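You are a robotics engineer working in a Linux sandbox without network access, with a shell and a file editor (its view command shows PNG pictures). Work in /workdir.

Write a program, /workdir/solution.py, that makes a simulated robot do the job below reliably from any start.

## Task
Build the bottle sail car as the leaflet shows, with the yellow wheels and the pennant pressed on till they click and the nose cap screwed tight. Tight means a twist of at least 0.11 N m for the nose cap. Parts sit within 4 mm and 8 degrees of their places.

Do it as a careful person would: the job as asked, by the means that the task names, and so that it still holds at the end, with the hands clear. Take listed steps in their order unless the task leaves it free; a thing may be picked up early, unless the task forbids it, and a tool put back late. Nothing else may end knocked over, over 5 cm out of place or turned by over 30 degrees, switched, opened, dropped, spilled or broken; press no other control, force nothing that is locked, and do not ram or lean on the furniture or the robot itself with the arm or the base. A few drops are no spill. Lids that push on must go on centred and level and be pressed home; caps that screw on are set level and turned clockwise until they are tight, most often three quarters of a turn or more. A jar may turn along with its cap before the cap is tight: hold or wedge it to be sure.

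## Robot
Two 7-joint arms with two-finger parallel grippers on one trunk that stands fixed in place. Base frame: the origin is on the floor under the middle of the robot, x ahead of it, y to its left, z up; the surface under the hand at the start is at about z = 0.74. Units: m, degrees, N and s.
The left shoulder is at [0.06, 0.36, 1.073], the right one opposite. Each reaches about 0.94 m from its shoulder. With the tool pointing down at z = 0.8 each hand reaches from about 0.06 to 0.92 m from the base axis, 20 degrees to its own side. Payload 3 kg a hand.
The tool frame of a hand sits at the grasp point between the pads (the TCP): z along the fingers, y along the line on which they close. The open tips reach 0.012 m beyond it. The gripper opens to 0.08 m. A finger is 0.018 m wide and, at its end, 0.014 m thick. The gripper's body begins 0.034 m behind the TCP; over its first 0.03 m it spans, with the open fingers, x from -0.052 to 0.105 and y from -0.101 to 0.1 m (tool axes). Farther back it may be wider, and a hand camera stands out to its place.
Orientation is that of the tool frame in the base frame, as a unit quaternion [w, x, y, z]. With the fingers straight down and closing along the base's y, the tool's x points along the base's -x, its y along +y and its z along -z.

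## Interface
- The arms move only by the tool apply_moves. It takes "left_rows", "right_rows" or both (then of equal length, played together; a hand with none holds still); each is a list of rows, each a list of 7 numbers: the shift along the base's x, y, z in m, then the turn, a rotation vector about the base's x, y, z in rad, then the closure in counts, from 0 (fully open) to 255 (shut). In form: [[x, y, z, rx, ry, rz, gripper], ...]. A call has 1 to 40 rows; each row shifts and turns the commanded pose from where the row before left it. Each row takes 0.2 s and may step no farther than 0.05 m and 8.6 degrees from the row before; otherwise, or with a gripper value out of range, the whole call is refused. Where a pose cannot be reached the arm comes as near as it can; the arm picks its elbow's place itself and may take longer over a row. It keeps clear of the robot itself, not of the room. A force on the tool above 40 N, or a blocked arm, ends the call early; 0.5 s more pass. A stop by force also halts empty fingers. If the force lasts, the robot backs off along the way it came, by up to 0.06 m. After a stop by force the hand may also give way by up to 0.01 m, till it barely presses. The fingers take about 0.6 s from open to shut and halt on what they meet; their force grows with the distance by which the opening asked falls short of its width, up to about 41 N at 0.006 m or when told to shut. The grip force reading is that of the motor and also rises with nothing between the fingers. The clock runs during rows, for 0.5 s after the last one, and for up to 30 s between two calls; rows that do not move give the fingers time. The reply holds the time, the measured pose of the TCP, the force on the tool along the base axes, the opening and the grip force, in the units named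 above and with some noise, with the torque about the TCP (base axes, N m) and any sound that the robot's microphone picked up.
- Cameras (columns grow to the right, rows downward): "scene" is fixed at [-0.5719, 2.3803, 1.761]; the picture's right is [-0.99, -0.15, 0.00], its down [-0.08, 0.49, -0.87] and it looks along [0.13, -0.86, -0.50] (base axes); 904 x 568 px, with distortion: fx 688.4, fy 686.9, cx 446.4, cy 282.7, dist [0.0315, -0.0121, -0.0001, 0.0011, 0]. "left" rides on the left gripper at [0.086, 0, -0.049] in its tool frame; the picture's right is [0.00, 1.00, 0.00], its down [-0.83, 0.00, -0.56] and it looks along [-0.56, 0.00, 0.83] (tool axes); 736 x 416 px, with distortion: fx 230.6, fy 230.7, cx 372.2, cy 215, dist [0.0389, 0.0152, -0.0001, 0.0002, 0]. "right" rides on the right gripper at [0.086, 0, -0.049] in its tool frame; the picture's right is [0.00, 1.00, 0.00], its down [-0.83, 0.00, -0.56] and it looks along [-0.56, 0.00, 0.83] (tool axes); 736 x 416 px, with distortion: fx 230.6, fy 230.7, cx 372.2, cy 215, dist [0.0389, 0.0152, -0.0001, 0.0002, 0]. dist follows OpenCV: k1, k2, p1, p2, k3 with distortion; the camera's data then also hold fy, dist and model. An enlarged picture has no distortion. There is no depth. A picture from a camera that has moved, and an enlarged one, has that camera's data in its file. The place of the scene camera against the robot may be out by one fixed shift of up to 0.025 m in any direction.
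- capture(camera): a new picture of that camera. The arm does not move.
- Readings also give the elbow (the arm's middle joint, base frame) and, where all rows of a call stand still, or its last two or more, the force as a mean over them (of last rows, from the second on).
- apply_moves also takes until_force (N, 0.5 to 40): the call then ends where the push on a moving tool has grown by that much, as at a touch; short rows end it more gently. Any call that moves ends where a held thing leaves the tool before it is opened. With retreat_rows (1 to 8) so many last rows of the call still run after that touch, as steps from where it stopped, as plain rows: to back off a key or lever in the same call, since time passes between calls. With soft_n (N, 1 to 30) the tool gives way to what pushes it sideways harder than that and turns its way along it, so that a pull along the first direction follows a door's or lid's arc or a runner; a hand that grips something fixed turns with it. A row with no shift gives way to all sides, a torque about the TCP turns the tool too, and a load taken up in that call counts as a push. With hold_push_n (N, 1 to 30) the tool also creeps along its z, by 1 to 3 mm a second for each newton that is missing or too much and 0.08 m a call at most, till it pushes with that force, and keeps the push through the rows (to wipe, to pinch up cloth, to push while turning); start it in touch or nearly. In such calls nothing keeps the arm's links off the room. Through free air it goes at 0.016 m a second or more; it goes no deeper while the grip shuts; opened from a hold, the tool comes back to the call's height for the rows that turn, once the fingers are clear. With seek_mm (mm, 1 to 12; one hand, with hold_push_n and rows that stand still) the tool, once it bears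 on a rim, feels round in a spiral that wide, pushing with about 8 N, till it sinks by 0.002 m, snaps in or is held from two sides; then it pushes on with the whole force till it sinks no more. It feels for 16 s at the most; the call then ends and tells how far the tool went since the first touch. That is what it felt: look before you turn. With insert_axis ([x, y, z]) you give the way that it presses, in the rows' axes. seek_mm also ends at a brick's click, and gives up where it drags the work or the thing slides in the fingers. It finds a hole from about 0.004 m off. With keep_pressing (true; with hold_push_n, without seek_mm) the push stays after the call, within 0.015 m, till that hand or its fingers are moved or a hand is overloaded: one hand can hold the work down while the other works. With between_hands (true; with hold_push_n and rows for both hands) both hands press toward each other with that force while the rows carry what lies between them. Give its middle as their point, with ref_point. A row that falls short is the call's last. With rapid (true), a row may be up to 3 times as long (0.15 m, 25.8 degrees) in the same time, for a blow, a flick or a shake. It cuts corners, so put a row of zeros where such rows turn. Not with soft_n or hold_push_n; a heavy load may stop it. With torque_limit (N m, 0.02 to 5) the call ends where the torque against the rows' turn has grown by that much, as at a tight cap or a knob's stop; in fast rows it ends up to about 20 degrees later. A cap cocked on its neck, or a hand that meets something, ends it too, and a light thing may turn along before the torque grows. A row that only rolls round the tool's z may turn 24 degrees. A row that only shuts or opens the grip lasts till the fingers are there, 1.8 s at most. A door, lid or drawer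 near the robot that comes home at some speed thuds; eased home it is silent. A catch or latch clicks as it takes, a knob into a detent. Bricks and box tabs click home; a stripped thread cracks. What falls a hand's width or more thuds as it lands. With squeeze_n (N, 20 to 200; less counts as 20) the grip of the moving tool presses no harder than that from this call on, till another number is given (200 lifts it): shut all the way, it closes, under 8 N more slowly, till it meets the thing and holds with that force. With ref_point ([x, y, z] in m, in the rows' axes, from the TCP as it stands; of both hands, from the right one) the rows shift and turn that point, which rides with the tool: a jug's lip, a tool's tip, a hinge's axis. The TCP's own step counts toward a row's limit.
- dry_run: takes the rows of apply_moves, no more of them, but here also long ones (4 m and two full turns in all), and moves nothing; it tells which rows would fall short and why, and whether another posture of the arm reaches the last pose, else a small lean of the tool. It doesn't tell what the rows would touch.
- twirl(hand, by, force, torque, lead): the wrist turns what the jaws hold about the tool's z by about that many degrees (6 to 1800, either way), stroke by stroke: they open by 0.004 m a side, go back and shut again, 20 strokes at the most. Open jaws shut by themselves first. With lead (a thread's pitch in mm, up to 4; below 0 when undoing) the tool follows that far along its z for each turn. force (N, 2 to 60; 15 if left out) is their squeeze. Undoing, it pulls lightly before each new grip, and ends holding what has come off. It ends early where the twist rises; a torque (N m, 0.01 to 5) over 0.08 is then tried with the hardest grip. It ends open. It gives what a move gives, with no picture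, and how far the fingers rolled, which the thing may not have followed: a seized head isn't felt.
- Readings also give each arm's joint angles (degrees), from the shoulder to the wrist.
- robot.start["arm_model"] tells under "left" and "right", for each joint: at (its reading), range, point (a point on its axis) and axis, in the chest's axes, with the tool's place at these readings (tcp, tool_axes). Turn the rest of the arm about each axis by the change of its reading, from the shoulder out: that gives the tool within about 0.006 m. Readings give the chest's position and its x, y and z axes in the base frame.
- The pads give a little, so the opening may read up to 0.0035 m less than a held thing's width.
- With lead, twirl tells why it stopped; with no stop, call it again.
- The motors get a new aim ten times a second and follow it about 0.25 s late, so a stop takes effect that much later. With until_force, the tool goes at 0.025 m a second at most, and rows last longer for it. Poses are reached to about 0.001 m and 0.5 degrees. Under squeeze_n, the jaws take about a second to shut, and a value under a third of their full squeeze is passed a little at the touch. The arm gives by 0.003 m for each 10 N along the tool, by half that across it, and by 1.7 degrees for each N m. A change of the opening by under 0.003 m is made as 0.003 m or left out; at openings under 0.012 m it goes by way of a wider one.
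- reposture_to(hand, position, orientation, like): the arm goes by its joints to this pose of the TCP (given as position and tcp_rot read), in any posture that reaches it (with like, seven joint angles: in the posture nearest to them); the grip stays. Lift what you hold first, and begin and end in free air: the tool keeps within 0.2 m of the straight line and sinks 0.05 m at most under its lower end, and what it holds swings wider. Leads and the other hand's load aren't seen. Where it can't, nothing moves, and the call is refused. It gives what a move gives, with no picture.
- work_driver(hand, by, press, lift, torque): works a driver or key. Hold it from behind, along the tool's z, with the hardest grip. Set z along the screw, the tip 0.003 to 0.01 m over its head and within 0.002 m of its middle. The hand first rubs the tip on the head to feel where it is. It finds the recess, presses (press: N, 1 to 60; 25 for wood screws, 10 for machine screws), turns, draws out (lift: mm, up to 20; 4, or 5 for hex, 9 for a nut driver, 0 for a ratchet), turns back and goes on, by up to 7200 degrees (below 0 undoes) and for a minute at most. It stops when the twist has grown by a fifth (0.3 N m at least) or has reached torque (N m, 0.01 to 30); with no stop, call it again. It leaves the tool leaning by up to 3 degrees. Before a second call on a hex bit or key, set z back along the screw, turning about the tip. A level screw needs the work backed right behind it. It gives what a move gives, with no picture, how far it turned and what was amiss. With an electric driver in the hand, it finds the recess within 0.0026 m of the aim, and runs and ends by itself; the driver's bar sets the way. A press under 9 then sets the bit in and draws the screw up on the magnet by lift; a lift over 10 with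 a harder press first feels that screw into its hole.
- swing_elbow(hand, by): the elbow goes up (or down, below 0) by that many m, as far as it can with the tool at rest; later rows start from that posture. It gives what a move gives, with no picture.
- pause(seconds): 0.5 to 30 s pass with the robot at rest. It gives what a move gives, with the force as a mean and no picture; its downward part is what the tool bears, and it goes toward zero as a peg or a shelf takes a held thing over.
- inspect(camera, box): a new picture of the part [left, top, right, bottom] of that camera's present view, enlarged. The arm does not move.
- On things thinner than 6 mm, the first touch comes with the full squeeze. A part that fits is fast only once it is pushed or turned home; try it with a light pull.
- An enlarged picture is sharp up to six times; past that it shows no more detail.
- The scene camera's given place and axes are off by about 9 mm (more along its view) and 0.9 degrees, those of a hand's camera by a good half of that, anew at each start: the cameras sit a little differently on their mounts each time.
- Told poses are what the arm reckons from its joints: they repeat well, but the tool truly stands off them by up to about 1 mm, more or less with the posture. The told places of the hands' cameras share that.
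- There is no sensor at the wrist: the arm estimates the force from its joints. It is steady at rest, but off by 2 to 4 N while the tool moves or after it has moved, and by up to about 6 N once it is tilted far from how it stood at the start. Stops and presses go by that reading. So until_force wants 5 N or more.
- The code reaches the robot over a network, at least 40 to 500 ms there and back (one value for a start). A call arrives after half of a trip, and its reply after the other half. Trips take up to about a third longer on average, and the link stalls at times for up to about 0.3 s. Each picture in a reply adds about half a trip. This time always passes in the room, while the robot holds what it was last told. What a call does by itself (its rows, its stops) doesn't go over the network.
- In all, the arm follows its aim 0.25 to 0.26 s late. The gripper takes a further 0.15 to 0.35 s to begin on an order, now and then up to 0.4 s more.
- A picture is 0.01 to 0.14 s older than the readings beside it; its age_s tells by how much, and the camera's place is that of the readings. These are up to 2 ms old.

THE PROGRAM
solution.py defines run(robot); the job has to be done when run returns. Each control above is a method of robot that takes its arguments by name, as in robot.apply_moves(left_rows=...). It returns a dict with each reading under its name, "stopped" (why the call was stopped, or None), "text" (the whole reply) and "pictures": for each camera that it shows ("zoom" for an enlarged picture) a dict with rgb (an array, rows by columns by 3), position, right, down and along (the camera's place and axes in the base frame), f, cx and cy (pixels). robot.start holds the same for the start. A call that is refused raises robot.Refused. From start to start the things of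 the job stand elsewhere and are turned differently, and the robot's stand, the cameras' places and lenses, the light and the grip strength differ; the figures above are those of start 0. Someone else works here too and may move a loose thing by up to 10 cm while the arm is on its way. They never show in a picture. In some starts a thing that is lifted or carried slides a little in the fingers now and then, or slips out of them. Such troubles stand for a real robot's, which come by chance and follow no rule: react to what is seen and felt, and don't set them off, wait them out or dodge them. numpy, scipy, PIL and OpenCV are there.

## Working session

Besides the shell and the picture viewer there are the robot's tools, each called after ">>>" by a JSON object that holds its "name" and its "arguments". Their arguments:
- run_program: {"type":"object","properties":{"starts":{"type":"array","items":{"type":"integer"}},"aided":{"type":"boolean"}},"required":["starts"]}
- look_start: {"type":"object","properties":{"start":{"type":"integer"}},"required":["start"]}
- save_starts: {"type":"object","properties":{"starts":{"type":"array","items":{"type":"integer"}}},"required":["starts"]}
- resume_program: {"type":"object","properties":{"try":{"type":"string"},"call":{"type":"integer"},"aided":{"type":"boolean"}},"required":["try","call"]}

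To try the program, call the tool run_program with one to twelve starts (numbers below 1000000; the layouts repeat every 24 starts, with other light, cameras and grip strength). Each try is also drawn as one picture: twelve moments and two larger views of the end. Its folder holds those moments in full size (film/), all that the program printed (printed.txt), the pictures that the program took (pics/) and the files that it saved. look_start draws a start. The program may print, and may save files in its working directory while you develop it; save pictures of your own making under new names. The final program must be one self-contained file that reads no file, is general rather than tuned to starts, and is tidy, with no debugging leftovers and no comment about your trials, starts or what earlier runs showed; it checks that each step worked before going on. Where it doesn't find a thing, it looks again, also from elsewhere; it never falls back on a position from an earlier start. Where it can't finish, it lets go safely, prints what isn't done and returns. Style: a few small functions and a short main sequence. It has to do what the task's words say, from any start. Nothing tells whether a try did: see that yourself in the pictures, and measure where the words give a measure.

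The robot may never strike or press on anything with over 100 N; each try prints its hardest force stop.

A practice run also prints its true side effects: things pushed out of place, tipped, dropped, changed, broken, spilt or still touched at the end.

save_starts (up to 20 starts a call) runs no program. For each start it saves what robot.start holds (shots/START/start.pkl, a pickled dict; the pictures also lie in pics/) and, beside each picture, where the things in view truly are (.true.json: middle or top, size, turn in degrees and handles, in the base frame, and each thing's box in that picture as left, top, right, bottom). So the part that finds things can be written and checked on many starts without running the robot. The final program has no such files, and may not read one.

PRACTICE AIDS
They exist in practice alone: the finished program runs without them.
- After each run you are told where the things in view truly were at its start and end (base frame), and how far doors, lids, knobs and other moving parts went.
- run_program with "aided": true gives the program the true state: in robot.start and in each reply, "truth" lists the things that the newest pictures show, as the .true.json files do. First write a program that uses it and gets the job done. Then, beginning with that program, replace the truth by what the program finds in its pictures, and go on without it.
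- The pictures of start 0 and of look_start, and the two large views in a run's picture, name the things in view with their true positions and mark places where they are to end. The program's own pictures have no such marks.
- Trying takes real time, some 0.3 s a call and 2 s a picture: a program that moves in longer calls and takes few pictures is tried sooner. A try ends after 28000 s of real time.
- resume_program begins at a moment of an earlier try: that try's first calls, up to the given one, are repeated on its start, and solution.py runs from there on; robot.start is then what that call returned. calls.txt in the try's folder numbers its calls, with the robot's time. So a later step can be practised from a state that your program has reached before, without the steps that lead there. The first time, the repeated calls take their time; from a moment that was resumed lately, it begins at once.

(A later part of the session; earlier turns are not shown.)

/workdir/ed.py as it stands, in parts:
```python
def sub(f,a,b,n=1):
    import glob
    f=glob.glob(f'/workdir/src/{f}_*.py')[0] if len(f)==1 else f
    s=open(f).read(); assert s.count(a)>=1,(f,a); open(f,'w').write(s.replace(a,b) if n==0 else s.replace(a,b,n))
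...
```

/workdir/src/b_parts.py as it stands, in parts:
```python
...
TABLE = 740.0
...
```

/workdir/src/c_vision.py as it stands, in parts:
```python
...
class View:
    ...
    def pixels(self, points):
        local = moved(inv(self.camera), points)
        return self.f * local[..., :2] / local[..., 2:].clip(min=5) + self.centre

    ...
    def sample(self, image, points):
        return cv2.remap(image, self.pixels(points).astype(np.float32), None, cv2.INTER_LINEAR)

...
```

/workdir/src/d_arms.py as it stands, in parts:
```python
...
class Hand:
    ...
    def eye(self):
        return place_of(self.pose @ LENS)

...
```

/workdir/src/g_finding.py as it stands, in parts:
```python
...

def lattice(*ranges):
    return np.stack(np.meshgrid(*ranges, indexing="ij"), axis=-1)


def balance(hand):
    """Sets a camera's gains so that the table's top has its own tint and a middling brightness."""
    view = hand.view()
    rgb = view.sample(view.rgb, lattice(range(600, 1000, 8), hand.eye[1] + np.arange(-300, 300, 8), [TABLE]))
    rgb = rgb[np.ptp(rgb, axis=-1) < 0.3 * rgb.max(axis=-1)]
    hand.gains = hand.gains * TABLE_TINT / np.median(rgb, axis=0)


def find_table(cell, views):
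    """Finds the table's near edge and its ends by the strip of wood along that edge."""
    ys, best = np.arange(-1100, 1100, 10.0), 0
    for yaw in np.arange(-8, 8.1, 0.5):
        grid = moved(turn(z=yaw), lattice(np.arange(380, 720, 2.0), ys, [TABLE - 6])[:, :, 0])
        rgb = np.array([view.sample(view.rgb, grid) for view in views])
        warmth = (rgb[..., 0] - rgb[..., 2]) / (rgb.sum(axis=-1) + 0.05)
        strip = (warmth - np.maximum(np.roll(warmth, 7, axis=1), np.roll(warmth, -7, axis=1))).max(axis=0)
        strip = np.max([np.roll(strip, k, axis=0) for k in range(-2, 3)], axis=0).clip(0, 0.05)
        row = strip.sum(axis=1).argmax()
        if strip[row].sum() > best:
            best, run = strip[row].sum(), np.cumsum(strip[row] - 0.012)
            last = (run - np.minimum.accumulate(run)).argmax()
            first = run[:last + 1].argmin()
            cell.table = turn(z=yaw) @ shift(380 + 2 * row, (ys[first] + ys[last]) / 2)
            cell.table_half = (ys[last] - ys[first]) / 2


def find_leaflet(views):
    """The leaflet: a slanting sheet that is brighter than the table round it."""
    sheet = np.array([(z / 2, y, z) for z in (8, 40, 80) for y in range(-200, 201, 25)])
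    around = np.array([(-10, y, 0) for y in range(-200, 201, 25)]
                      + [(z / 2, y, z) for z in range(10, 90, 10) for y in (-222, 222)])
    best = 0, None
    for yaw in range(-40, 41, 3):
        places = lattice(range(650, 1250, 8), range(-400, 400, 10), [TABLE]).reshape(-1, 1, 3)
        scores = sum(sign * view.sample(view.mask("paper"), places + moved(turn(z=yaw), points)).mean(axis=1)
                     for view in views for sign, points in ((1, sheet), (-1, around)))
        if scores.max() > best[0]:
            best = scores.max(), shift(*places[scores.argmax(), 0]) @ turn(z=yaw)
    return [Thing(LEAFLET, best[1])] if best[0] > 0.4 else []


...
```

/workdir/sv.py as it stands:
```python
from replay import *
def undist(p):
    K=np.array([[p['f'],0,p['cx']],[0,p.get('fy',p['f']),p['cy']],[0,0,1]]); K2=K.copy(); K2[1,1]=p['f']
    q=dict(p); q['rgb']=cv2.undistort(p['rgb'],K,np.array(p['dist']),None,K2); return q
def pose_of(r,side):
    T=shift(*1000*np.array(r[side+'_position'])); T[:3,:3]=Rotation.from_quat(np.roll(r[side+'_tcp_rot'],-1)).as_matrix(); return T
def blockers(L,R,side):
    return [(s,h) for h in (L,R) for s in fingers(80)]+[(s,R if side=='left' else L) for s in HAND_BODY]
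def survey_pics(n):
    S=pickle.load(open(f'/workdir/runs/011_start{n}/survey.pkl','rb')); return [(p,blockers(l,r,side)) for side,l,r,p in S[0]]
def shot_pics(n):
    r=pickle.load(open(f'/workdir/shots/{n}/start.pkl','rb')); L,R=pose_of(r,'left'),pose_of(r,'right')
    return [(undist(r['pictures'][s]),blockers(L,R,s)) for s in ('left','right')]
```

```bash
cd /workdir && cat src/d_arms.py src/h_handling.py src/i_assembly.py
```

```text
# ---------------------------------------------------------------- arms

class Kinematics:
    """An arm's joints, for many postures at once."""
    EASY = np.array([15.0, 15, 5, 110, 0, 55, -45])

    def __init__(self, model, chest):
        self.zero = np.array(model["at"])
        self.low, self.high = np.array(model["range"]).T
        self.low[3] = 30
        self.points = moved(chest, 1000 * np.array(model["point"]))
        self.axes = np.array([unit(chest[:3, :3] @ axis) for axis in model["axis"]])
        tool = shift(*1000 * np.array(model["tcp"]))
        tool[:3, :3] = Rotation.from_matrix(np.array(model["tool_axes"]).T).as_matrix()
        self.tool = chest @ tool

    def forward(self, postures):
        """The tool poses, and every joint's point and axis."""
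        chain = np.tile(np.eye(4), (len(postures), 1, 1))
        points, axes = [], []
        for angle, point, axis in zip(np.radians(postures - self.zero).T, self.points, self.axes):
            points.append(chain[:, :3, :3] @ point + place_of(chain))
            axes.append(chain[:, :3, :3] @ axis)
            cross = np.zeros((4, 4))
            cross[:3, :3] = np.cross(np.eye(3), axis)
            cross[:3, 3] = np.cross(point, axis)
            chain = chain @ (np.eye(4) + np.sin(angle)[:, None, None] * cross
                             + (1 - np.cos(angle))[:, None, None] * (cross @ cross))
        return chain @ self.tool, np.stack(points, axis=1), np.stack(axes, axis=1)

    def solve(self, goals, near=None):
        """Postures for tool poses, and the strain of each: infinite where it can't be reached.

        With near, the postures are those that the arm comes to from there.
        """
        goals = np.reshape(goals, (-1, 4, 4))
        postures = np.tile(self.EASY if near is None else near, (len(goals), 1))
        if near is None:
            own = self.forward(postures[:1])[0][0, :3, :3].T @ goals[:, :3, :3]
            sense = np.sign(self.axes[6] @ self.tool[:3, 2])
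            postures[:, 6] += sense * np.degrees(np.arctan2(own[:, 1, 0] - own[:, 0, 1], own[:, 0, 0] + own[:, 1, 1]))
        for iteration in range(22):
            tools, points, axes = self.forward(postures)
            twist = Rotation.from_matrix(goals[:, :3, :3] @ tools[:, :3, :3].transpose(0, 2, 1)).as_rotvec()
            error = np.hstack([(place_of(goals) - place_of(tools)) / 300, twist])[..., None]
            rates = np.concatenate([np.cross(axes, place_of(tools)[:, None] - points) / 300, axes], axis=2)
            back = rates @ np.linalg.inv(rates.transpose(0, 2, 1) @ rates + 0.004 * np.eye(6))
            ease = np.radians((self.EASY - postures) * (0, 0, 0.3, 0, 0.15, 0, 0) * (iteration < 14))[..., None]
            change = np.degrees(ease + back @ (error - rates.transpose(0, 2, 1) @ ease))[..., 0]
            postures += change / np.maximum(1, np.abs(change).max(axis=1, keepdims=True) / 25)
            postures[:, :6] = postures[:, :6].clip(self.low[:6], self.high[:6])
        if near is None:
            postures[:, 6] = (postures[:, 6] - self.EASY[6] + 180) % 360 + self.EASY[6] - 180
        room = np.minimum(postures - self.low, self.high - postures)
        strain = (np.clip(1 - room / 40, 0, 1) ** 2).sum(axis=1) + 0.3 * (postures[:, 4] / 90) ** 2
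        reached = (np.linalg.norm(error[..., 0], axis=1) < 0.005) & (room.min(axis=1) > 7)
        return postures, np.where(reached, strain, np.inf)


LENS = shift(86, 0, -49) @ turn(y=-34.2) @ turn(z=90)
HAND_BODY = [box((-22, 22), (-104, 104), (-107, -33)), box((-56, -20), (-21, 21), (-82, -40)),
             box((20, 110), (-16, 16), (-84, -43)), rod(52, -260, -107, sides=8)]


@functools.lru_cache(None)
def fingers(width):
    """The fingers' solids at an opening, in the tool frame."""
    tip, shank = ((0, 12), (13, 12), (0, -8), (15, -8)), ((1, -8), (15, -8), (10, -34), (27, -34))
    return [Solid([(x, side * (width / 2 + y), z) for x in (-9, 9) for y, z in profile])
            for profile in (tip, shank) for side in (-1, 1)]


class Hand:
    """One arm with its gripper and its camera."""

    def __init__(self, cell, side):
        self.cell, self.side = cell, side
        chest = shift(*1000 * np.array(cell.reply["chest position"]))
        self.arm = Kinematics(cell.robot.start["arm_model"][side], chest)
        self.closure, self.mount, self.gains = 0, np.eye(4), np.ones(3)
        self.read()

    def read(self):
        reply, side = self.cell.reply, self.side
        self.pose = shift(*1000 * np.array(reply[side + "_position"]))
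        self.pose[:3, :3] = Rotation.from_quat(np.roll(reply[side + "_tcp_rot"], -1)).as_matrix()
        self.posture = np.array(reply[side + "_joint angles"])
        self.width, self.force = 1000 * reply[side + "_width"], np.array(reply[side + "_ft_force"])

    @property
    def other(self):
        return next(hand for hand in self.cell.hands if hand is not self)

    @property
    def load(self):
        return [thing for thing in self.cell.things if thing.rides(self)]

    @property
    def eye(self):
        return place_of(self.pose @ LENS)

    def sees(self, point):
        x, y, z = moved(inv(self.pose @ LENS), point)
        return abs(x) < 1.45 * z and abs(y) < 0.82 * z

    def follow(self, poses, **options):
        """Moves through poses, one to a row. Returns why it was stopped, if it was."""
        poses = [self.pose] + list(poses)
        rows = [[*map(float, step_between(a, b) * np.repeat([1e-3, np.pi / 180], 3)), self.closure]
                for a, b in zip(poses, poses[1:])]
        for first in range(0, len(rows), 40):
            self.cell.call("apply_moves", **{self.side + "_rows": rows[first:first + 40]}, **options)
            if self.cell.reply["stopped"]:
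                return self.cell.reply["stopped"]
        return None

    def go(self, goal, length=20.0, angle=5.0, **options):
        return self.follow(line(self.pose, goal, length, angle), **options)

    def set_jaws(self, width, **options):
        self.closure = int(np.clip(round(255 * (1 - width / 80)), 0, 255))
        self.follow([self.pose], **options)

    def view(self, points=None, margin=12):
        """A picture of all that the camera sees, or an enlarged one of some points with a margin round them."""
        size = np.array([736, 416])
        window = np.r_[0, 0, size]
        if points is not None:
            local = moved(inv(self.pose @ LENS @ self.mount), np.atleast_2d(points))
            local = np.vstack([local + margin * step for step in (X, -X, Y, -Y)])
            flat = local[:, :2] / local[:, 2:].clip(min=10)
            pixels = (230 * flat * (1 + 0.04 * (flat ** 2).sum(axis=1, keepdims=True)) + size / 2).clip(0, size)
            half = size / 2 * max(1 / 6, *np.ptp(pixels, axis=0) / size)
            middle = ((pixels.min(axis=0) + pixels.max(axis=0)) / 2).clip(half, size - half)
            window = np.r_[middle - half, middle + half]
        picture = self.cell.robot.inspect(camera=self.side, box=[int(round(n)) for n in window])["pictures"]["zoom"]
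        blockers = [(solid, hand.pose) for hand in self.cell.hands for solid in fingers(round(hand.width))]
        return View(picture, self.mount, self.gains, blockers + [(solid, self.other.pose) for solid in HAND_BODY])


class Cell:
    """The robot and the things that it knows of."""

    def __init__(self, robot):
        self.robot, self.reply = robot, robot.start
        self.things, self.built, self.sounds = [], {}, []
        self.table, self.table_half = np.eye(4), 2000.0
        self.hands = self.left, self.right = Hand(self, "left"), Hand(self, "right")

    def call(self, control, **arguments):
        try:
            self.reply = getattr(self.robot, control)(**arguments)
        except self.robot.Refused as refusal:
            raise Trouble(f"the robot refused a move: {refusal}") from refusal
        for hand in self.hands:
            hand.read()

    @property
    def car(self):
        return self.built["chassis"]

    def seat_pose(self, seat):
        return self.built[seat.base].pose @ seat.pose

    def group(self, thing):
        """A thing and all that rides on it."""
        return [thing] + [other for other in self.things if other.rides(thing)]

    def all(self, kind):
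        return [thing for thing in self.things if thing.kind is kind]

    def floor(self, points):
        """The height of the table or the parts board under points."""
        heights = np.full(np.shape(points)[:-1], TABLE)
        for board in self.all(BOARD):
            heights[(np.abs(moved(inv(board.pose), points)[..., :2]) < (127, 122)).all(axis=-1)] = TABLE + 9
        return heights

    def inset(self, points):
        """How far points lie within the table's near edge, and within its ends."""
        local = moved(inv(self.table), points)
        return local[..., 0], self.table_half - np.abs(local[..., 1])


# ---------------------------------------------------------------- handling

def grasp(plan, thing):
    """Shuts the jaws on a thing. Tells False if a close look shows that the plan has to be made anew."""
    hand, expected = plan.hand, thing.pose
    hand.set_jaws(min(80, plan.width + OPENING))
    travel(hand, plan.start @ shift(z=-45))
    measure([hand], family(thing))
    if max(misfit(thing, expected) / (4, 4)) > 1:
        return False
    tool = spun_like(thing.kind, thing.pose, expected) @ inv(expected) @ plan.start
    hand.go(tool @ shift(z=-20))
    if hand.go(tool, 4, until_force=8) and gap_between(hand.pose, tool)[0] > 3:
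        raise Trouble(f"the fingers met something at the {thing.kind.name}")
    hand.set_jaws(0, squeeze_n=20 if thing.kind is BOTTLE else 200)
    if abs(hand.width + 1 - plan.width) > 4:
        raise Trouble(f"the jaws missed the {thing.kind.name}")
    return True


def lift(hand, thing):
    thing.ride(hand)
    if hand.go(shift(z=40) @ hand.pose, 8):
        raise Trouble(f"the {thing.kind.name} did not come up")
    measure([hand], [thing])


def let_go(hand, opening=12):
    """Opens the jaws and draws the hand back."""
    for thing in hand.load:
        if thing.carrier is hand:
            thing.ride(None)
    hand.set_jaws(min(80, hand.width + opening))
    hand.go(hand.pose @ shift(z=-45), 10)


def put(plan, thing):
    """Sets a held thing down."""
    hand = plan.hand
    travel(hand, shift(z=30) @ tool_for(thing, plan.pose, plan.end))
    measure([hand], [thing])
    tool = tool_for(thing, plan.pose, hand.pose)
    tips = moved(tool, hand_skin(round(hand.width + 12)))
    tool[2, 3] += max(0, 3 - (tips[:, 2] - hand.cell.floor(tips)).min())
    hand.go(shift(z=5) @ tool, 10)
    hand.go(shift(z=-0.5) @ tool, 2, until_force=7)
    let_go(hand)
    measure([hand], [thing])


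def free_hands(cell):
    return [hand for hand in cell.hands if not hand.load]


def fetch(cell, thing, wanted):
    """Gets a thing into a hand with a grip that suits one of the wanted reaches, by way of the table if need be."""
    for _ in range(6):
        starts, ends = {hand: Reach(hand, thing, thing.pose) for hand in free_hands(cell)}, wanted()
        direct = cheapest(plan_grip(starts[end.hand], end) for end in ends)
        plan = direct if direct.cost < np.inf else plan_regrip(cell, thing, starts.values(), ends)
        if plan.cost == np.inf:
            break
        if not plan.hand.other.load:
            park(plan.hand.other)
        if grasp(plan, thing):
            lift(plan.hand, thing)
            if plan is direct:
                return plan
            put(plan, thing)
    raise Trouble(f"no grip on the {thing.kind.name} serves")


def move(cell, thing, poses):
    """Sets a thing down in the handiest of some poses."""
    put(fetch(cell, thing, lambda: [Reach(hand, thing, pose) for hand in free_hands(cell) for pose in poses]), thing)


def make_room(cell, names, yaw):
    """Chooses where the car is to stand for some steps and clears that place. Returns the car's pose there."""
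    pose, area, in_way = plan_work_place(cell, [SEATS[name] for name in names], yaw)
    for thing in in_way:
        near = (thing.middle[:2] + (MIDDLE[0], np.copysign(450, thing.middle[1] - pose[1, 3]))) / 2
        up = max(thing.kind.stops, key=lambda up: unit(up) @ thing.pose[2, :3])
        move(cell, thing, [spot for _, spot in stops_for(cell, thing, [up], near=near, keep_out=area)[:8]])
    return pose


def hold(hand, thing, like):
    """Takes hold of a part of the car with a tool pose given in the chassis' frame."""
    for _ in range(3):
        tool = hand.cell.car.pose @ like
        reach = Reach(hand, thing, thing.pose, like=tool, way=-tool[:3, 2])
        plan = plan_grip(reach, reach)
        if plan.cost < np.inf and grasp(plan, thing):
            return
    raise Trouble(f"the {thing.kind.name} can't be held")


# ---------------------------------------------------------------- assembling

def way_out(cell, seat):
    return Z if seat.kind is BOTTLE else cell.seat_pose(seat)[:3, 2]


def mouth_of(cell, seat):
    """Where a part first meets its seat."""
    return place_of(cell.seat_pose(seat)) + (seat.stroke + seat.kind.corners[:, 2].min()) * way_out(cell, seat)


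def loose_part(cell, kind):
    """The loose part of a kind that is nearest to the car."""
    parts = [thing for thing in cell.all(kind) if thing not in cell.built.values()]
    if not parts:
        raise Trouble(f"no {kind.name} is in sight")
    return min(parts, key=lambda part: np.linalg.norm(part.middle - cell.car.middle))


def fetch_for(cell, seat, car_pose):
    """Fetches the part for a seat, with a grip that will do when the car stands in a given pose."""
    part, motion = loose_part(cell, seat.kind), car_pose @ inv(cell.car.pose)
    pose, way = motion @ cell.seat_pose(seat), motion[:3, :3] @ way_out(cell, seat)
    hands = [getattr(cell, seat.side)] if seat.side else cell.hands
    like = car_pose @ seat.tool if seat.side else None
    return part, fetch(cell, part, lambda: [Reach(hand, part, pose, 10, like, way, car_pose) for hand in hands])


def tool_at(plan, part, seat, out):
    """The tool's pose that has the part so far out of its seat."""
    cell = plan.hand.cell
    return shift(*out * way_out(cell, seat)) @ tool_for(part, cell.seat_pose(seat), plan.end)


def sight(hand, part, seat):
    """Measures a part and what it goes onto, with both cameras."""
    cell = hand.cell
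    points = np.vstack([part.corners, mouth_of(cell, seat) + 35 * np.r_[np.eye(3), -np.eye(3)]])
    measure([hand, hand.other], [part] + family(cell.built[seat.base]), points, needed=2)


def line_up(plan, part, seat):
    """Brings a held part to just before its seat."""
    hand, cell = plan.hand, plan.hand.cell
    travel(hand, tool_at(plan, part, seat, seat.stroke + 15))
    if seat.hold is None:
        take_vantage(hand.other, mouth_of(cell, seat), 280, avoid=[hand.eye], elevations=(20, 35),
                     targets=[part, cell.built[seat.base]])
    sight(hand, part, seat)
    hand.go(tool_at(plan, part, seat, seat.stroke + 4), 4, 2)
    sight(hand, part, seat)


def standing(cell, part, seat):
    """How far a part is out of its seat, and how far its tip is off the seat's line."""
    home, way = cell.seat_pose(seat), way_out(cell, seat)
    tip = (0, 0, part.kind.corners[:, 2].min())
    away = moved(part.pose, tip) - moved(home, tip)
    return away @ way, np.linalg.norm(np.cross(away, way))


def slide_in(plan, part, seat, short=0.0):
    """Slides a lined-up part in, up to short of home. If it meets the rim, it is tried again a little aside."""
    hand, cell = plan.hand, plan.hand.cell
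    across = swung(np.eye(4), Z, way_out(cell, seat))[:3, :2]
    for aside in ((0, 0), (0, 0), (1, 0), (-1, 0), (0, 1), (0, -1)):
        before, inside = (shift(*across @ aside) @ tool_at(plan, part, seat, seat.stroke + out) for out in (2.5, -5))
        hand.follow([before] + line(before, inside, 1), until_force=6)
        sight(hand, part, seat)
        out, off = standing(cell, part, seat)
        if out < seat.stroke - 3 and off < 2:
            hand.go(tool_at(plan, part, seat, short - 0.5), 4, until_force=7)
            sight(hand, part, seat)
            return
        hand.go(tool_at(plan, part, seat, seat.stroke + 4), 4, 2)
        sight(hand, part, seat)
    raise Trouble(f"the {part.kind.name} does not go in")


def leave(hand, part, name):
    """Lets go of a part in its seat."""
    cell, seat = hand.cell, SEATS[name]
    part.ride(cell.built[seat.base])
    part.offset, cell.built[name] = seat.pose, part
    let_go(hand, 10)


def fit_axles(cell, names):
    """The right hand holds the chassis just above the table while the left one slides the axles in."""
    car, place = cell.car, make_room(cell, [name for name in SEATS if "axle" in name or "wheel" in name], 180)
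    raised = shift(z=15) @ place
    carry = fetch(cell, car, lambda: [Reach(cell.right, car, raised, like=raised @ BY_POSTS)])
    travel(cell.right, raised @ inv(car.offset))
    for name in names:
        axle, plan = fetch_for(cell, SEATS[name], car.pose)
        line_up(plan, axle, SEATS[name])
        slide_in(plan, axle, SEATS[name])
        leave(cell.left, axle, name)
    park(cell.left)
    put(carry._replace(pose=settled(cell, car, place)), car)


def levelled(car):
    """The car's pose when it is tipped up level about its red wheels and clear of the table."""
    pose = swung(car.pose, Z, Z, moved(car.pose, (0, -30.5, -21)))
    return shift(z=TABLE + 23 - pose[2, 3]) @ pose
```

```bash
cd /workdir && cat src/e_planning.py
```

```text
# ---------------------------------------------------------------- planning

MIDDLE = np.array([600.0, 0.0])  # where both hands reach best
OPENING = 18  # how much wider than a thing the jaws are when they come to it
LOOKOUTS = [(440, 380, 1080, 0), (480, 170, 1090, 0), (620, 440, 1090, -50), (760, 400, 1120, -90)]
STROKE = 40  # how far the cap can be turned at a time above the deck


def arm_balls(arm, postures):
    """The middles of balls, 62 mm in radius, that cover the wrist and the forearm."""
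    _, points, axes = arm.forward(np.atleast_2d(postures))
    elbow, wrist = points[:, 3], points[:, 5]
    return np.stack([wrist + 55 * axes[:, 5], wrist - 55 * axes[:, 5]]
                    + [wrist + share * (elbow - wrist) for share in (0.25, 0.5, 0.75)], axis=1)


class Room:
    """Tells how far a hand, at some opening and with some load, would be from everything else."""

    def __init__(self, hand, width, load=(), ignore=(), extra=(), alone=False):
        self.hand, other = hand, hand.other
        ignore = [*hand.load, *ignore, *(other.load if alone else ())]
        things = [thing for thing in hand.cell.things if thing not in ignore] + list(extra)
        self.points = np.vstack([np.zeros(3)] + [thing.skin for thing in things])
        self.balls = np.zeros((1, 3))
        if not alone:
            self.points = np.vstack([self.points, moved(other.pose, hand_skin(round(other.width)))])
            self.balls = arm_balls(other.arm, other.posture)[0]
        solids = fingers(round(width)) + HAND_BODY
        solids += [box(*np.c_[thing.kind.corners.min(axis=0), thing.kind.corners.max(axis=0)],
                       pose=inv(hand.pose) @ thing.pose) for thing in load]
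        self.corners = np.vstack([solid.corners for solid in solids])
        self.planes = np.vstack([solid.planes for solid in solids])
        self.firsts = np.cumsum([0] + [len(solid.planes) for solid in solids[:-1]])
        self.tree = cKDTree(self.points)

    def at(self, tool, posture):
        corners, balls = moved(tool, self.corners), arm_balls(self.hand.arm, posture)[0]
        cell = self.hand.cell
        gap = min((corners[:, 2] - cell.floor(corners)).min(), balls[:, 2].min() - TABLE - 62,
                  cell.inset(corners)[1].min() - 10, cell.inset(balls)[1].min() - 72,
                  self.tree.query(balls, distance_upper_bound=120)[0].min() - 62,
                  np.linalg.norm(balls[:, None] - self.balls, axis=2).min() - 124)
        near = ((self.points > corners.min(axis=0) - 30) & (self.points < corners.max(axis=0) + 30)).all(axis=1)
        if gap > 0 and near.any():
            points = moved(inv(tool), self.points[near])
            heights = self.planes[:, :3] @ points.T + self.planes[:, 3:]
            gap = min(gap, min(solid.max(axis=0).min() for solid in np.split(heights, self.firsts[1:])))
        return min(gap, 30.0)


@functools.lru_cache(None)
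def hand_skin(width):
    return np.vstack([solid.skin(7) for solid in fingers(width) + HAND_BODY])


def joint_path(hand, start, posture, goal, goal_posture):
    """Tool poses, a row apart, that take the joints evenly from one posture to another."""
    tools = hand.arm.forward(np.linspace(posture, goal_posture, 80))[0]
    slips = np.linspace(step_between(tools[0], start), step_between(tools[-1], goal), 80)
    path = [start]
    for tool in map(stepped, tools, slips):
        if max(gap_between(path[-1], tool) / (32, 6.3)) > 1:
            path += line(path[-1], tool, 48, 8.4)
    return path[1:] + line(path[-1], goal)


def route(hand, goal):
    """A clear way to a pose: straight if it is near, else by the joints and as high as need be."""
    room = Room(hand, hand.width, hand.load)
    ends = [hand.pose, goal]
    postures, strains = hand.arm.solve(ends)
    if np.isinf(strains[1]):
        return None
    gaps = np.array([room.at(hand.pose, hand.posture), room.at(goal, postures[1])]) - 1
    for height in (0, 30, 80, 150, 230, 320):
        level = min(place_of(end)[2] for end in ends) + height
        tops = [shift(z=max(0, level - place_of(end)[2])) @ end for end in ends]
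        postures, strains = hand.arm.solve(tops)
        postures[0] = hand.arm.solve(tops[0], hand.posture)[0][0]
        if np.isinf(strains[1]):
            continue
        path = line(ends[0], tops[0], 30) + joint_path(hand, tops[0], postures[0], tops[1], postures[1])
        path += line(tops[1], goal, 30)
        checks = np.array([pose for a, b in zip(path, path[1:]) for pose in line(a, b, 20)])
        aways = np.linalg.norm(checks[:, None, :2, 3] - np.array(ends)[:, :2, 3], axis=2)
        margins = (gaps + 0.15 * (aways - 20).clip(0)).min(axis=1).clip(max=22)
        if all(room.at(*check) >= margin for *check, margin in zip(checks, hand.arm.solve(checks)[0], margins)):
            return path
    return None


def travel(hand, goal):
    path = route(hand, goal)
    if path is None:
        raise Trouble(f"the {hand.side} hand has no clear way")
    stop = hand.follow(path + [goal] * 2)
    if stop or max(gap_between(hand.pose, goal) / (4, 2)) > 1:
        raise Trouble(f"the {hand.side} hand did not arrive: {stop}")


def park(hand, lookout=LOOKOUTS[0]):
    """Takes a hand out of the way, to where its camera overlooks the table."""
    x, y, z, towards = lookout
    outward = 1 if hand.side == "left" else -1
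    goal = pointing((x, y * outward, z), towards * outward, 10, camera_over=False)
    if gap_between(hand.pose, goal)[0] > 5:
        travel(hand, goal)


def vantages(hand, point, distance, avoid=(), elevations=(30, 45, 65), targets=()):
    """Poses from which the camera sees a point, the best first: unblocked and unlike the eyes to avoid."""
    tools = []
    for azimuth, elevation, off_axis in itertools.product(range(0, 360, 20), elevations, (10, 30, 50)):
        frame = shift(*point) @ turn(z=azimuth) @ turn(y=elevation - 90 + off_axis) @ DOWN
        tools.append(frame @ turn(y=-off_axis) @ shift(z=-distance) @ turn(y=off_axis) @ shift(*-place_of(LENS)))
    postures, costs = hand.arm.solve(tools)
    eyes = place_of(np.array(tools) @ LENS)
    costs += np.abs(postures - hand.posture).max(axis=1) / 400
    for eye in avoid:
        costs += 2 * ((eyes - point) @ unit(eye - point) / distance) ** 2
    bodies = [body for thing in hand.cell.things if thing not in targets for body in thing.bodies()]
    bodies += [(solid, hand.other.pose) for solid in fingers(round(hand.other.width)) + HAND_BODY]
    marks = point + 8 * np.vstack([np.eye(3), -np.eye(3)[:2]])
    room = Room(hand, hand.width, hand.load)
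    usable = [i for i in np.argsort(costs)[:60] if costs[i] < np.inf and room.at(tools[i], postures[i]) > 20]
    for i in usable:
        costs[i] += 3 * np.any([solid.hides(moved(inv(pose), eyes[i]), moved(inv(pose), marks))
                                for solid, pose in bodies], axis=0).mean()
    return [tools[i] for i in sorted(usable, key=costs.__getitem__)]


def take_vantage(hand, point, distance, **wishes):
    """Brings the camera to a place from where it sees a point. Tells whether there was one."""
    for tool in vantages(hand, point, distance, **wishes)[:4]:
        if route(hand, tool):
            travel(hand, tool)
            return True
    return False


Grip = collections.namedtuple("Grip", "tool width cost")
Plan = collections.namedtuple("Plan", "cost hand width start end pose", defaults=(None,) * 5)


@functools.lru_cache(None)
def grips(kind):
    """The ways to hold a part with nothing but the pads touching it: the tool's pose in the part's frame."""
    ways = [Grip(shift(*middle) @ swung(np.eye(4), Y, closing) @ turn(y=tilt) @ turn(z=flip) @ shift(aside, 0, -back),
                 width, 0.04 * (back + abs(aside)) + 0.1 * rank)
            for rank, (middle, closing, width) in enumerate(kind.pinches) for tilt in range(0, 360, 10)
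            for flip in ((0,) if kind.spins else (0, 180))
            for aside, back in ((0, 0), (0, 4), (0, 8), (3, 2), (-3, 2), (6, 7), (-6, 7))]
    return [grip for grip in ways if all(solid.distance(moved(inv(grip.tool), kind.skin)).min() > 1.4
                                         for solid in fingers(grip.width + 4) + HAND_BODY)]


def alike_poses(kind, pose):
    """The poses in which a part would look and sit the same."""
    if not kind.spins:
        return np.array([pose])
    level = heading(pose[2, :2]) if abs(pose[2, 2]) < 0.99 else 0
    return np.array([pose @ turn(z=level + spin) for spin in range(0, 360, 15)])


class Reach:
    """What it costs to have a hand on a thing at some pose, for each of the thing's grips.

    There the jaws are wider than the thing by opening, and the tool is near the pose like, if that is given.
    The empty hand comes and goes along its fingers, the thing along way. The car may by then be in car_pose.
    """

    def __init__(self, hand, thing, pose, opening=OPENING, like=None, way=Z, car_pose=None):
        self.hand, self.pose, self.way, self.grips = hand, pose, way, grips(thing.kind)
        car = [] if car_pose is None else list(hand.cell.built.values())
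        extra = [Thing(thing.kind, pose)] + [Thing(each.kind, car_pose @ inv(car[0].pose) @ each.pose) for each in car]
        self.tools = alike_poses(thing.kind, pose)[None] @ np.array([grip.tool for grip in self.grips])[:, None]
        tilts = np.degrees(np.arccos(-self.tools[..., 2, 2].clip(-1, 1)))
        usable = tilts < 65
        if like is not None:
            usable &= np.linalg.norm(place_of(self.tools) - place_of(like), axis=2) < 12
            usable &= (self.tools[..., :3, :3] * like[:3, :3]).sum(axis=(2, 3)) > 1 + 2 * np.cos(np.radians(12))
        self.costs, self.postures = np.full(tilts.shape, np.inf), np.zeros((*tilts.shape, 7))
        if usable.any():
            self.postures[usable], self.costs[usable] = hand.arm.solve(self.tools[usable])
        self.costs += 0.3 * (tilts / 45) ** 2 + 2 * self.tools[..., 2, 1] ** 2
        self.least = self.costs.min(axis=1)
        self.room = functools.lru_cache(None)(lambda width: Room(
            hand, min(80, width + opening), ignore=[thing] + car, extra=extra, alone=True))
        self.best = functools.lru_cache(None)(self.best)

    def best(self, index):
        """The cost of a grip with the room round it taken into account, and the tool's pose for it."""
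        best, room = (np.inf, None), self.room(self.grips[index].width)
        for spin in np.argsort(self.costs[index]):
            cost, tool, posture = self.costs[index, spin], self.tools[index, spin], self.postures[index, spin]
            if cost >= best[0]:
                break
            gap = room.at(tool, posture)
            cost += 0.25 * max(0, 4 - gap)
            ways = (shift(*out * way) @ tool for way in (self.way, -tool[:3, 2]) for out in (10, 25, 45))
            if gap > 0.8 and cost < best[0] and all(room.at(pose, posture) > 0.8 for pose in ways):
                best = cost, tool
        return best


def plan_grip(start, end):
    """The cheapest grip that serves at both reaches."""
    own = np.array([grip.cost for grip in start.grips])
    bounds, best = own + start.least + end.least, Plan(np.inf)
    for index in np.argsort(bounds):
        if bounds[index] >= best.cost:
            break
        if start.best(index)[0] < np.inf:
            (first, pick), (second, place) = start.best(index), end.best(index)
            if own[index] + first + second < best.cost:
                best = Plan(own[index] + first + second, start.hand, start.grips[index].width, pick, place, end.pose)
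    return best


def cheapest(plans):
    return min(plans, key=lambda plan: plan.cost, default=Plan(np.inf))


def group_points(cell, thing):
    """Points on a thing and on all that rides on it, in its own frame."""
    return moved(inv(thing.pose), np.vstack([np.r_[each.corners, each.skin] for each in cell.group(thing)]))


def settled(cell, thing, pose):
    """The pose that a thing takes, with all that rides on it, when it is set on the table like this."""
    points = group_points(cell, thing)
    if len(points) > len(thing.kind.corners) + len(thing.kind.skin):
        planes = ConvexHull(points).equations
        depths = -(planes[:, :3] @ thing.kind.middle + planes[:, 3]) / (planes[:, :3] @ -pose[2, :3]).clip(min=1e-6)
        pose = swung(pose, planes[depths.argmin(), :3], -Z)
    return shift(z=cell.floor(moved(pose, thing.kind.middle)) - moved(pose, points)[:, 2].min()) @ pose


def footing(cell, feet, others):
    """How much room there is round footprints (the last axis but one) before other points or the table's rim."""
    feet = np.concatenate([feet[..., :2], 0 * feet[..., :1]], axis=-1)
    gaps = cKDTree(others * (1, 1, 0)).query(feet, distance_upper_bound=150)[0]
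    return np.min([gaps, *cell.inset(feet)], axis=0).min(axis=-1)


def free_spot(cell, thing, up, yaw, near=MIDDLE, keep_out=np.zeros((0, 3))):
    """Where a thing can rest, turned so, with room round it: a cost and the pose."""
    pose = turn(z=yaw) @ swung(np.eye(4), up, Z) @ shift(*-thing.kind.middle)
    points = moved(pose, group_points(cell, thing))
    foot, height = np.unique((points[:, :2] / 12).round(), axis=0) * 12, np.ptp(points[:, 2])
    others = np.vstack([other.skin for other in cell.things if other is not thing and not other.rides(thing)]
                       + [keep_out[keep_out[:, 2] < TABLE + height + 40]])
    places = np.array(list(itertools.product(range(440, 840, 15), range(-600, 700, 15))), float)
    places = places[np.linalg.norm(places - near, axis=1) < 450]
    gaps, wanted = footing(cell, places[:, None] + foot, others), 45 + height / 2
    costs = np.linalg.norm(places - near, axis=1) / 250 + 1.5 * (1 - gaps / wanted).clip(0)
    costs[gaps < 14] = np.inf
    return costs.min(), settled(cell, thing, shift(*places[costs.argmin()]) @ pose)


def stops_for(cell, thing, ups, **wishes):
    """Free spots for a thing, in each way that it can rest and be turned, the best first."""
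    stops = [free_spot(cell, thing, up, yaw, **wishes) for up in ups
             for yaw in ((0,) if thing.kind.spins and abs(up[2]) == 1 else range(0, 360, 30))]
    return sorted(stops, key=lambda stop: stop[0])


def plan_regrip(cell, thing, starts, ends):
    """Where to set a thing down on the way, so that it can be taken anew with a grip that suits one of the ends."""
    best = Plan(np.inf)
    for cost, pose in stops_for(cell, thing, thing.kind.stops):
        if cost >= best.cost:
            break
        there = functools.lru_cache(None)(lambda hand: Reach(hand, thing, pose))
        cost += cheapest(plan_grip(there(end.hand), end) for end in ends).cost
        if cost < best.cost:
            plan = cheapest(plan_grip(start, there(start.hand)) for start in starts)
            best = cheapest([best, plan._replace(cost=plan.cost + cost)])
    return best


def work_tools(cell, seats):
    """The hands' poses at the car while some seats are filled, in the chassis' frame."""
    tools = []
    for seat in seats:
        hand = getattr(cell, seat.side)
        pose = seat.pose if seat.base == "chassis" else SEATS[seat.base].pose @ seat.pose
        motions = [np.eye(4), shift(z=seat.stroke + 15)]
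        if seat.kind is CAP:
            motions += [turn(z=STROKE / 2), turn(z=-STROKE / 2)]
        tools += [(hand, pose @ motion @ inv(pose) @ seat.tool) for motion in motions] + [(hand.other, seat.hold)]
    return tools


def plan_work_place(cell, seats, yaw):
    """Where the car is to stand while some seats are filled, the room taken up there, and the loose parts in it."""
    tools, car = work_tools(cell, seats), cell.group(cell.car)
    loose = [thing for thing in cell.things if thing.kind in (BOTTLE, CAP, PENNANT) and thing not in car]
    body = box((-100, 100), (-44, 44), (-21, 36)).skin(12)
    area = np.vstack([body] + [moved(tool, hand_skin(50)) for _, tool in tools])
    poses = np.array([shift(x, y, TABLE + 21) @ turn(z=yaw + extra) for x in range(520, 800, 20)
                      for y in range(-160, 200, 20) for extra in range(-30, 31, 15)])
    gaps = footing(cell, np.array([moved(pose, body[body[:, 2] < -20]) for pose in poses]),
                   np.vstack([thing.skin for thing in cell.things if thing not in loose + car]))
    usable = (gaps > 10) & (cell.floor(place_of(poses)) == TABLE)
    poses, tree = poses[usable], cKDTree(area)
    solved = [hand.arm.solve(poses @ tool) for hand, tool in tools]
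    in_way = [[thing for thing in loose if tree.query(moved(inv(pose), thing.corners[::3]), distance_upper_bound=40)[0]
               .min() < 5 + thing.kind.radius / 3] for pose in poses]
    costs = (1 - gaps[usable] / 30).clip(0) + 2 * np.mean([strains for _, strains in solved], axis=0)
    costs += 0.4 * np.array([len(things) for things in in_way])
    rooms = {hand: Room(hand, 60, ignore=loose + car, alone=True) for hand in cell.hands}
    best = np.inf, None
    for i in np.argsort(costs):
        if costs[i] >= best[0]:
            break
        gap = min(rooms[hand].at(poses[i] @ tool, postures[i]) for (hand, tool), (postures, _) in zip(tools, solved))
        if gap > 2:
            best = min(best, (costs[i] + max(0, 1 - gap / 8), i))
    if best[1] is None:
        raise Trouble("there is no place to work on the car")
    return poses[best[1]], moved(poses[best[1]], area), in_way[best[1]]
```

```bash
cd /workdir && cat dev.py replay.py mk.py mke.sh e9.py ed.py at.sh tw.py; ls runs shots/0 shots/0/pics
```

```text
# ======== dev only
import pickle, base64, time, os
np.set_printoptions(precision=1, suppress=True, linewidth=200)
_N=[0]; _CELL=[None]; _LOG=[None]
def log(*a):
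    if _LOG[0] is None: _LOG[0]=open('log.txt' if 'Fake' not in globals() else '/tmp/log.txt','w')
    print('%6.1f'%(_CELL[0].reply['t'] if _CELL[0] else 0),*a,file=_LOG[0],flush=True)
def six(T): return step_between(np.eye(4),T)
def draw(view,things,scene):
    im=(np.clip(view.rgb,0,1)**0.85*255).astype(np.uint8).copy()
    bodies=[b for t in {*scene,*things} for b in t.bodies()]
    for t in things:
        m=Match(view,t,1.0,bodies)
        for p,o,s in zip(view.pixels(moved(t.pose,m.points)),m.offsets,m.strengths):
            ok=abs(o)<max(1.2,0.6*m.scale)
            cv2.circle(im,tuple((p*16).round().astype(int)),16,(0,255,0) if ok and s>0.2 else (255,255,0) if ok else (255,0,0),-1,cv2.LINE_AA,4)
    return im[::-1,::-1]
_fit=fit
def fit(doubts,views,scene,reach,*a,**k):
    before=[t.pose for t in doubts]; t0=time.process_time()
    if _CELL[0] is not None and not getattr(fit,'quiet',False) and 'Fake' not in globals():
        T=list({*scene,*doubts}); ix=lambda c: T.index(c) if c in T else None
        loose=a[0] if a else ()
        pickle.dump(dict(things=[(t.kind.name,t.pose,ix(t.carrier)) for t in T],doubts=[(ix(t),d) for t,d in doubts.items()],reach=reach,play=a[1] if len(a)>1 else None,
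            views=[dict(told=v.told,camera=v.camera,f=v.f,centre=v.centre,loose=v in loose,gains=getattr(v,'gains',np.ones(3)),blockers=[(s.corners,p) for s,p in v.blockers]) for v in views]),open(f'fit{_N[0]+1:03d}.pkl','wb'))
    r=_fit(doubts,views,scene,reach,*a,**k)
    if _CELL[0] is not None and not getattr(fit,'quiet',False):
        _N[0]+=1; dt=time.process_time()-t0
        log(f'  fit#{_N[0]} ({dt:.1f}s)',*[f'{t.kind.name} {s:.2f} d={step_between(b,t.pose)}' for t,b,s in zip(doubts,before,r[1])])
        cv2.imwrite(f'fit{_N[0]:03d}.jpg',np.hstack([draw(v,list(doubts),scene) for v in views[-2:]])[...,::-1])
    return r
_vi=View.__init__
def _v(self,picture,mount=np.eye(4),gains=np.ones(3),blockers=()): _vi(self,picture,mount,gains,blockers); self.gains=gains
View.__init__=_v
_call=Cell.call; _init=Cell.__init__
def _i(self,robot): _init(self,robot); _CELL[0]=self; self.n=0
def _c(self,control,**a):
    _call(self,control,**a); r=self.reply
    extra={k:v for k,v in r.items() if k not in ('text','pictures','t','stopped','truth') and not k.startswith(('left','right','chest'))}
    opts={k:v for k,v in a.items() if not k.endswith('_rows')}
    if 'click' in r.get('text','') or 'crack' in r.get('text','') or 'thud' in r.get('text',''): log('TEXT',r['text'][-300:].replace('\n',' | '))
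    if r['stopped'] or extra or opts:
        for h in self.hands:
            if h.side+'_rows' in a: log('    ',h.side[0],len(a[h.side+'_rows']),opts,place_of(h.pose),'w%.1f'%h.width,'F',h.force,'M',r[h.side+'_torque'],r['stopped'] or '',extra or '')
Cell.__init__=_i; Cell.call=_c
KINDS={k.name:k for k in list(globals().values()) if isinstance(k,Kind)}; KINDS.update({k.holder.name:k.holder for k in KINDS.values() if k.holder})
def show(a):
    if isinstance(a,Thing): return a.kind.name
    if isinstance(a,Hand): return a.side
    if isinstance(a,Plan): return 'plan(inf)' if a.hand is None else f'plan({a.hand.side} c={a.cost:.2f} w={a.width} at {place_of(a.start).round()} z{a.start[:3,2]} x{a.start[:3,0]} -> {place_of(a.end).round()} z{a.end[:3,2]} x{a.end[:3,0]})'
    if isinstance(a,np.ndarray) and a.shape==(4,4): return f'pose{place_of(a).round()} h{heading(a[:3,0]):.0f}'
    if isinstance(a,(str,int,float,bool)): return str(a)
    if isinstance(a,(list,tuple)) and not isinstance(a,Seat): return '['+' '.join(map(show,a))+']'
    return ''
def traced(name):
    f=globals()[name]
    def g(*a,**k):
        log(name,*[show(x) for x in a]); t=time.process_time()
        try: r=f(*a,**k)
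        except Trouble as e: log(name,'TROUBLE',e); raise
        if name.startswith(('plan_','make_')): log('  ->',show(r),'(%.1fs)'%(time.process_time()-t))
        return r
    globals()[name]=g
for _n in 'grasp put let_go fetch hold plan_regrip plan_work_place insert press screw_on calibrate survey recover'.split():
    if _n in globals(): traced(_n)
def state(h,tag=''): log(tag,h.side,place_of(h.pose),'w%.1f'%h.width,'F',h.force,'M',h.cell.reply[h.side+'_torque'])
def save(cell,name):
    idx=lambda c: None if c is None else c.side if isinstance(c,Hand) else cell.things.index(c)
    d=dict(things=[(t.kind.name,t.offset,idx(t.carrier),{k:v for k,v in t.__dict__.items() if k not in ('kind','offset','carrier')}) for t in cell.things],reply={k:v for k,v in cell.reply.items() if k not in('pictures','text','arm_model','truth')},hands=[(h.closure,h.mount,h.gains) for h in cell.hands],built={k:idx(v) for k,v in cell.built.items()},table=(cell.table,cell.table_half))
    if 'Fake' not in globals(): pickle.dump(d,open(f'state_{name}.pkl','wb'))
    log('SAVED',name,'t=%.2f'%cell.reply['t'])
def restore(cell,blob):
    d=pickle.loads(base64.b64decode(blob))
    cell.things=[Thing(KINDS[n] if n in KINDS else holder_kind(KINDS[n.replace(' holder','')]),o) for n,o,c,e in d['things']]
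    for t,(n,o,c,e) in zip(cell.things,d['things']):
        t.carrier=None if c is None else getattr(cell,c) if isinstance(c,str) else cell.things[c]; t.__dict__.update(e)
    for h,(c,m,g) in zip(cell.hands,d['hands']): h.closure,h.mount,h.gains=c,m,g
    if 'built' in d: cell.built={k:cell.things[v] for k,v in d['built'].items()}; cell.table,cell.table_half=d['table']
# replay.py: from replay import *; things,doubts,views,args=load_fit(run,n)
exec(open('/workdir/lib.py').read()); exec(open('/workdir/tw.py').read())
import json,glob,meas
@functools.lru_cache(None)
def index(run): return [(f,json.load(open(f))) for f in sorted(glob.glob(f'/workdir/runs/{run}/pics/*zoom.json'))]
def picture(run,v):
    c=[f for f,d in index(run) if abs(d['f']-v['f'])<.2 and abs(d['cx']-v['centre'][0])<.2 and np.abs(1000*np.array(d['position'])-place_of(v['told'])).max()<.11]
    return meas.load(c[-1].replace('.json','.png'))
def kind_of(n): return KINDS[n] if n in KINDS else holder_kind(KINDS[n.replace(' holder','')])
def load_fit(run,n):
    d=pickle.load(open(f'/workdir/runs/{run}/fit{n:03d}.pkl','rb'))
    T=[Thing(kind_of(k),p) for k,p,c in d['things']]
    for t,(k,p,c) in zip(T,d['things']):
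        if c is not None: t.ride(T[c])
    V=[]
    for v in d['views']:
        w=View(picture(run,v),inv(v['told'])@v['camera'],v['gains'],[(Solid(c),p) for c,p in v['blockers']]); V.append(w)
    loose=[w for w,v in zip(V,d['views']) if v['loose']]
    return T,{T[i]:x for i,x in d['doubts']},V,(d['reach'] if np.ndim(d['reach']) else (2,5,12),loose,(2,.25) if d['play'] is None or len(d['play'])>2 else d['play'])
def out(ims,cols=2,f='/tmp/m.png'):
    ims=list(ims)+[ims[0]*0]*(-len(ims)%cols)
    cv2.imwrite(f,np.vstack([np.hstack(ims[i:i+cols]) for i in range(0,len(ims),cols)])[...,::-1])
# mk.py [final | exp.py [state.pkl]]
import sys,glob,base64
src=''.join(open(f).read() for f in sorted(glob.glob('src/?_*.py')))
if sys.argv[1:2]!=['final']:
    src+=open('dev.py').read()
    if len(sys.argv)>2: src+='\nSTATE=%r\n'%base64.b64encode(open(sys.argv[2],'rb').read())
    if len(sys.argv)>1: src+=open(sys.argv[1]).read()
open('solution.py','w').write(src)
#!/bin/bash
# mke.sh exp.py start [state.pkl]
python - <<PY
import truths
open('/tmp/exp.py','w').write(open('tw.py').read()+'TRUTH=%r\n'%truths.load($2)+open('$1').read())
PY
python mk.py /tmp/exp.py $3
def run(robot):
    cell=Cell(robot); L,R=cell.hands; restore(cell,STATE); car=cell.car
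    fit_axles(cell,['front axle','rear axle']); park(R); save(cell,'down')
    seat=SEATS['rear wheel']; axle=cell.built[seat.base]
    wheel,plan=fetch_for(cell,seat,levelled(car))
    park(R); save(cell,'wheel')
    hold(L,axle,seat.hold); car.ride(L)
    L.go(levelled(car)@inv(car.offset),3,2); measure([L],[axle,car]); state(L,'level')
    line_up(plan,wheel,seat); save(cell,'lined')
    way=way_out(cell,seat)
    for i in range(26):
        R.follow([shift(*-1.5*way)@R.pose]*3); log('push',i,'out %.1f'%((place_of(wheel.pose)-place_of(cell.seat_pose(seat)))@way),'F %.1f %.1f'%(R.force@way,L.force@way),R.force,L.force,place_of(L.pose))
        if abs(R.force@way)>32: break
    sight(R,wheel,seat); log(misfit(wheel,cell.seat_pose(seat))); save(cell,'pressed')
def sub(f,a,b,n=1):
    import glob
    f=glob.glob(f'/workdir/src/{f}_*.py')[0] if len(f)==1 else f
    s=open(f).read(); assert s.count(a)>=1,(f,a); open(f,'w').write(s.replace(a,b) if n==0 else s.replace(a,b,n))
def cut(f,a,b,new):
    """replace from start of a up to start of b (b None: to the end)"""
    import glob
    f=glob.glob(f'/workdir/src/{f}_*.py')[0] if len(f)==1 else f
    s=open(f).read(); i=s.index(a); j=len(s) if b is None else s.index(b,i+1); open(f,'w').write(s[:i]+new+s[j:])
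#!/bin/bash
# at.sh run name -> call number of a saved state
t=$(grep "SAVED $2 " runs/$1/log.txt | tail -1 | sed 's/.*t=//')
python - <<PY
rows=[l.split() for l in open('runs/$1/calls.txt')]
print([(r[0],r[1],r[3]) for r in rows if abs(float(r[1])-$t)<1.0])
PY
# world from truth (dev only)
def holder_kind(kind): return kind.holder
def truth_world(cell,T):
    out=[]
    for t in T:
        c=1000*np.array(t['centre']); n=t['name']; yaw=t['yaw']; z=1000*t['foot_top_z'][0]
        def put(k,up,yaw,z,hold=False):
            th=Thing(k,k.resting(up,yaw,np.r_[c[:2],z])); out.append(th)
            if hold: out.append(Thing(holder_kind(k),th.pose))
        if 'chassis' in n: put(CHASSIS,Z,yaw,740)
        elif 'axle' in n: put(AXLE,-X,yaw-90,749,True)
        elif 'cap wheel' in n: put(WHEEL,-X,yaw+90,749,True)
        elif 'bottle' in n: put(BOTTLE,Z,0,z)
        elif 'nose cap' in n: put(CAP,Z,0,z)
        elif 'fin' in n: put(FIN,Z,yaw,749,True)
        elif 'sail mast' in n: put(MAST,Z,yaw,749,True)
        elif 'striped' in n: put(SAIL,Z,yaw,749,True)
        elif 'pennant' in n: put(PENNANT,(-0.2,1,0),yaw,float(740 if c[2]<750 else 749))
        elif 'board' in n: put(BOARD,Z,yaw,740)
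        elif 'leaflet' in n: out.append(Thing(LEAFLET,shift(c[0],c[1],740)@turn(z=yaw+90)@shift(-96)))
    cell.things=out
runs:
003_start1
004_start1
005_start1
006_start1
007_start1
008_start1
009_start1
010_start1
011_start0
011_start1
011_start2
011_start3
011_start4
011_start5
012_start1
013_start1
014_start1
015_start1
016_start1

shots/0:
pics
start.pkl

shots/0/pics:
000_left.json
000_left.png
000_left.true.json
000_right.json
000_right.png
000_right.true.json
000_scene.json
000_scene.png
000_scene.true.json
```

```bash
cd /workdir && cp -r src /tmp/src_bak1 && python - <<'E'
from ed import *
sub('c','''        return cv2.remap(image, self.pixels(points).astype(np.float32), None, cv2.INTER_LINEAR)''','''        return cv2.remap(image, self.pixels(points).astype(np.float32), None, cv2.INTER_LINEAR)''')
sub('g','''def lattice(*ranges):
    return np.stack(np.meshgrid(*ranges, indexing="ij"), axis=-1)''','''def lattice(xs, ys, z):
    return np.stack(np.broadcast_arrays(*np.meshgrid(xs, ys, indexing="ij"), z), axis=-1)''')
sub('g','hand.eye[1] + np.arange(-300, 300, 8), [TABLE])','hand.eye[1] + np.arange(-300, 300, 8), TABLE)')
sub('g','ys, [TABLE - 6])[:, :, 0])','ys, TABLE - 6))')
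sub('g','range(-400, 400, 10), [TABLE])','range(-400, 400, 10), TABLE)')
E
cat lib.py; python t6.py s- 0 1 2 3 4 5
```

```text
import glob as _g
exec(''.join(open(f).read() for f in sorted(_g.glob('/workdir/src/?_*.py')))+open('/workdir/dev.py').read())Traceback (most recent call last):
  File "/workdir/t6.py", line 25, in <module>
    print(n,'table',six(c.table)[[0,1,5]],c.table_half,'leaflet',[step_between([t for t in w.things if t.kind is LEAFLET][0].pose,l.pose)[[0,1,5]] for l in c.things],'%.1fs'%(time.time()-t0))
                                                                               ~~~~~~~~~~~~~~~~~~~~~~~~~~~~~~~~~~~~~~~~~~^^^
IndexError: list index out of range
```

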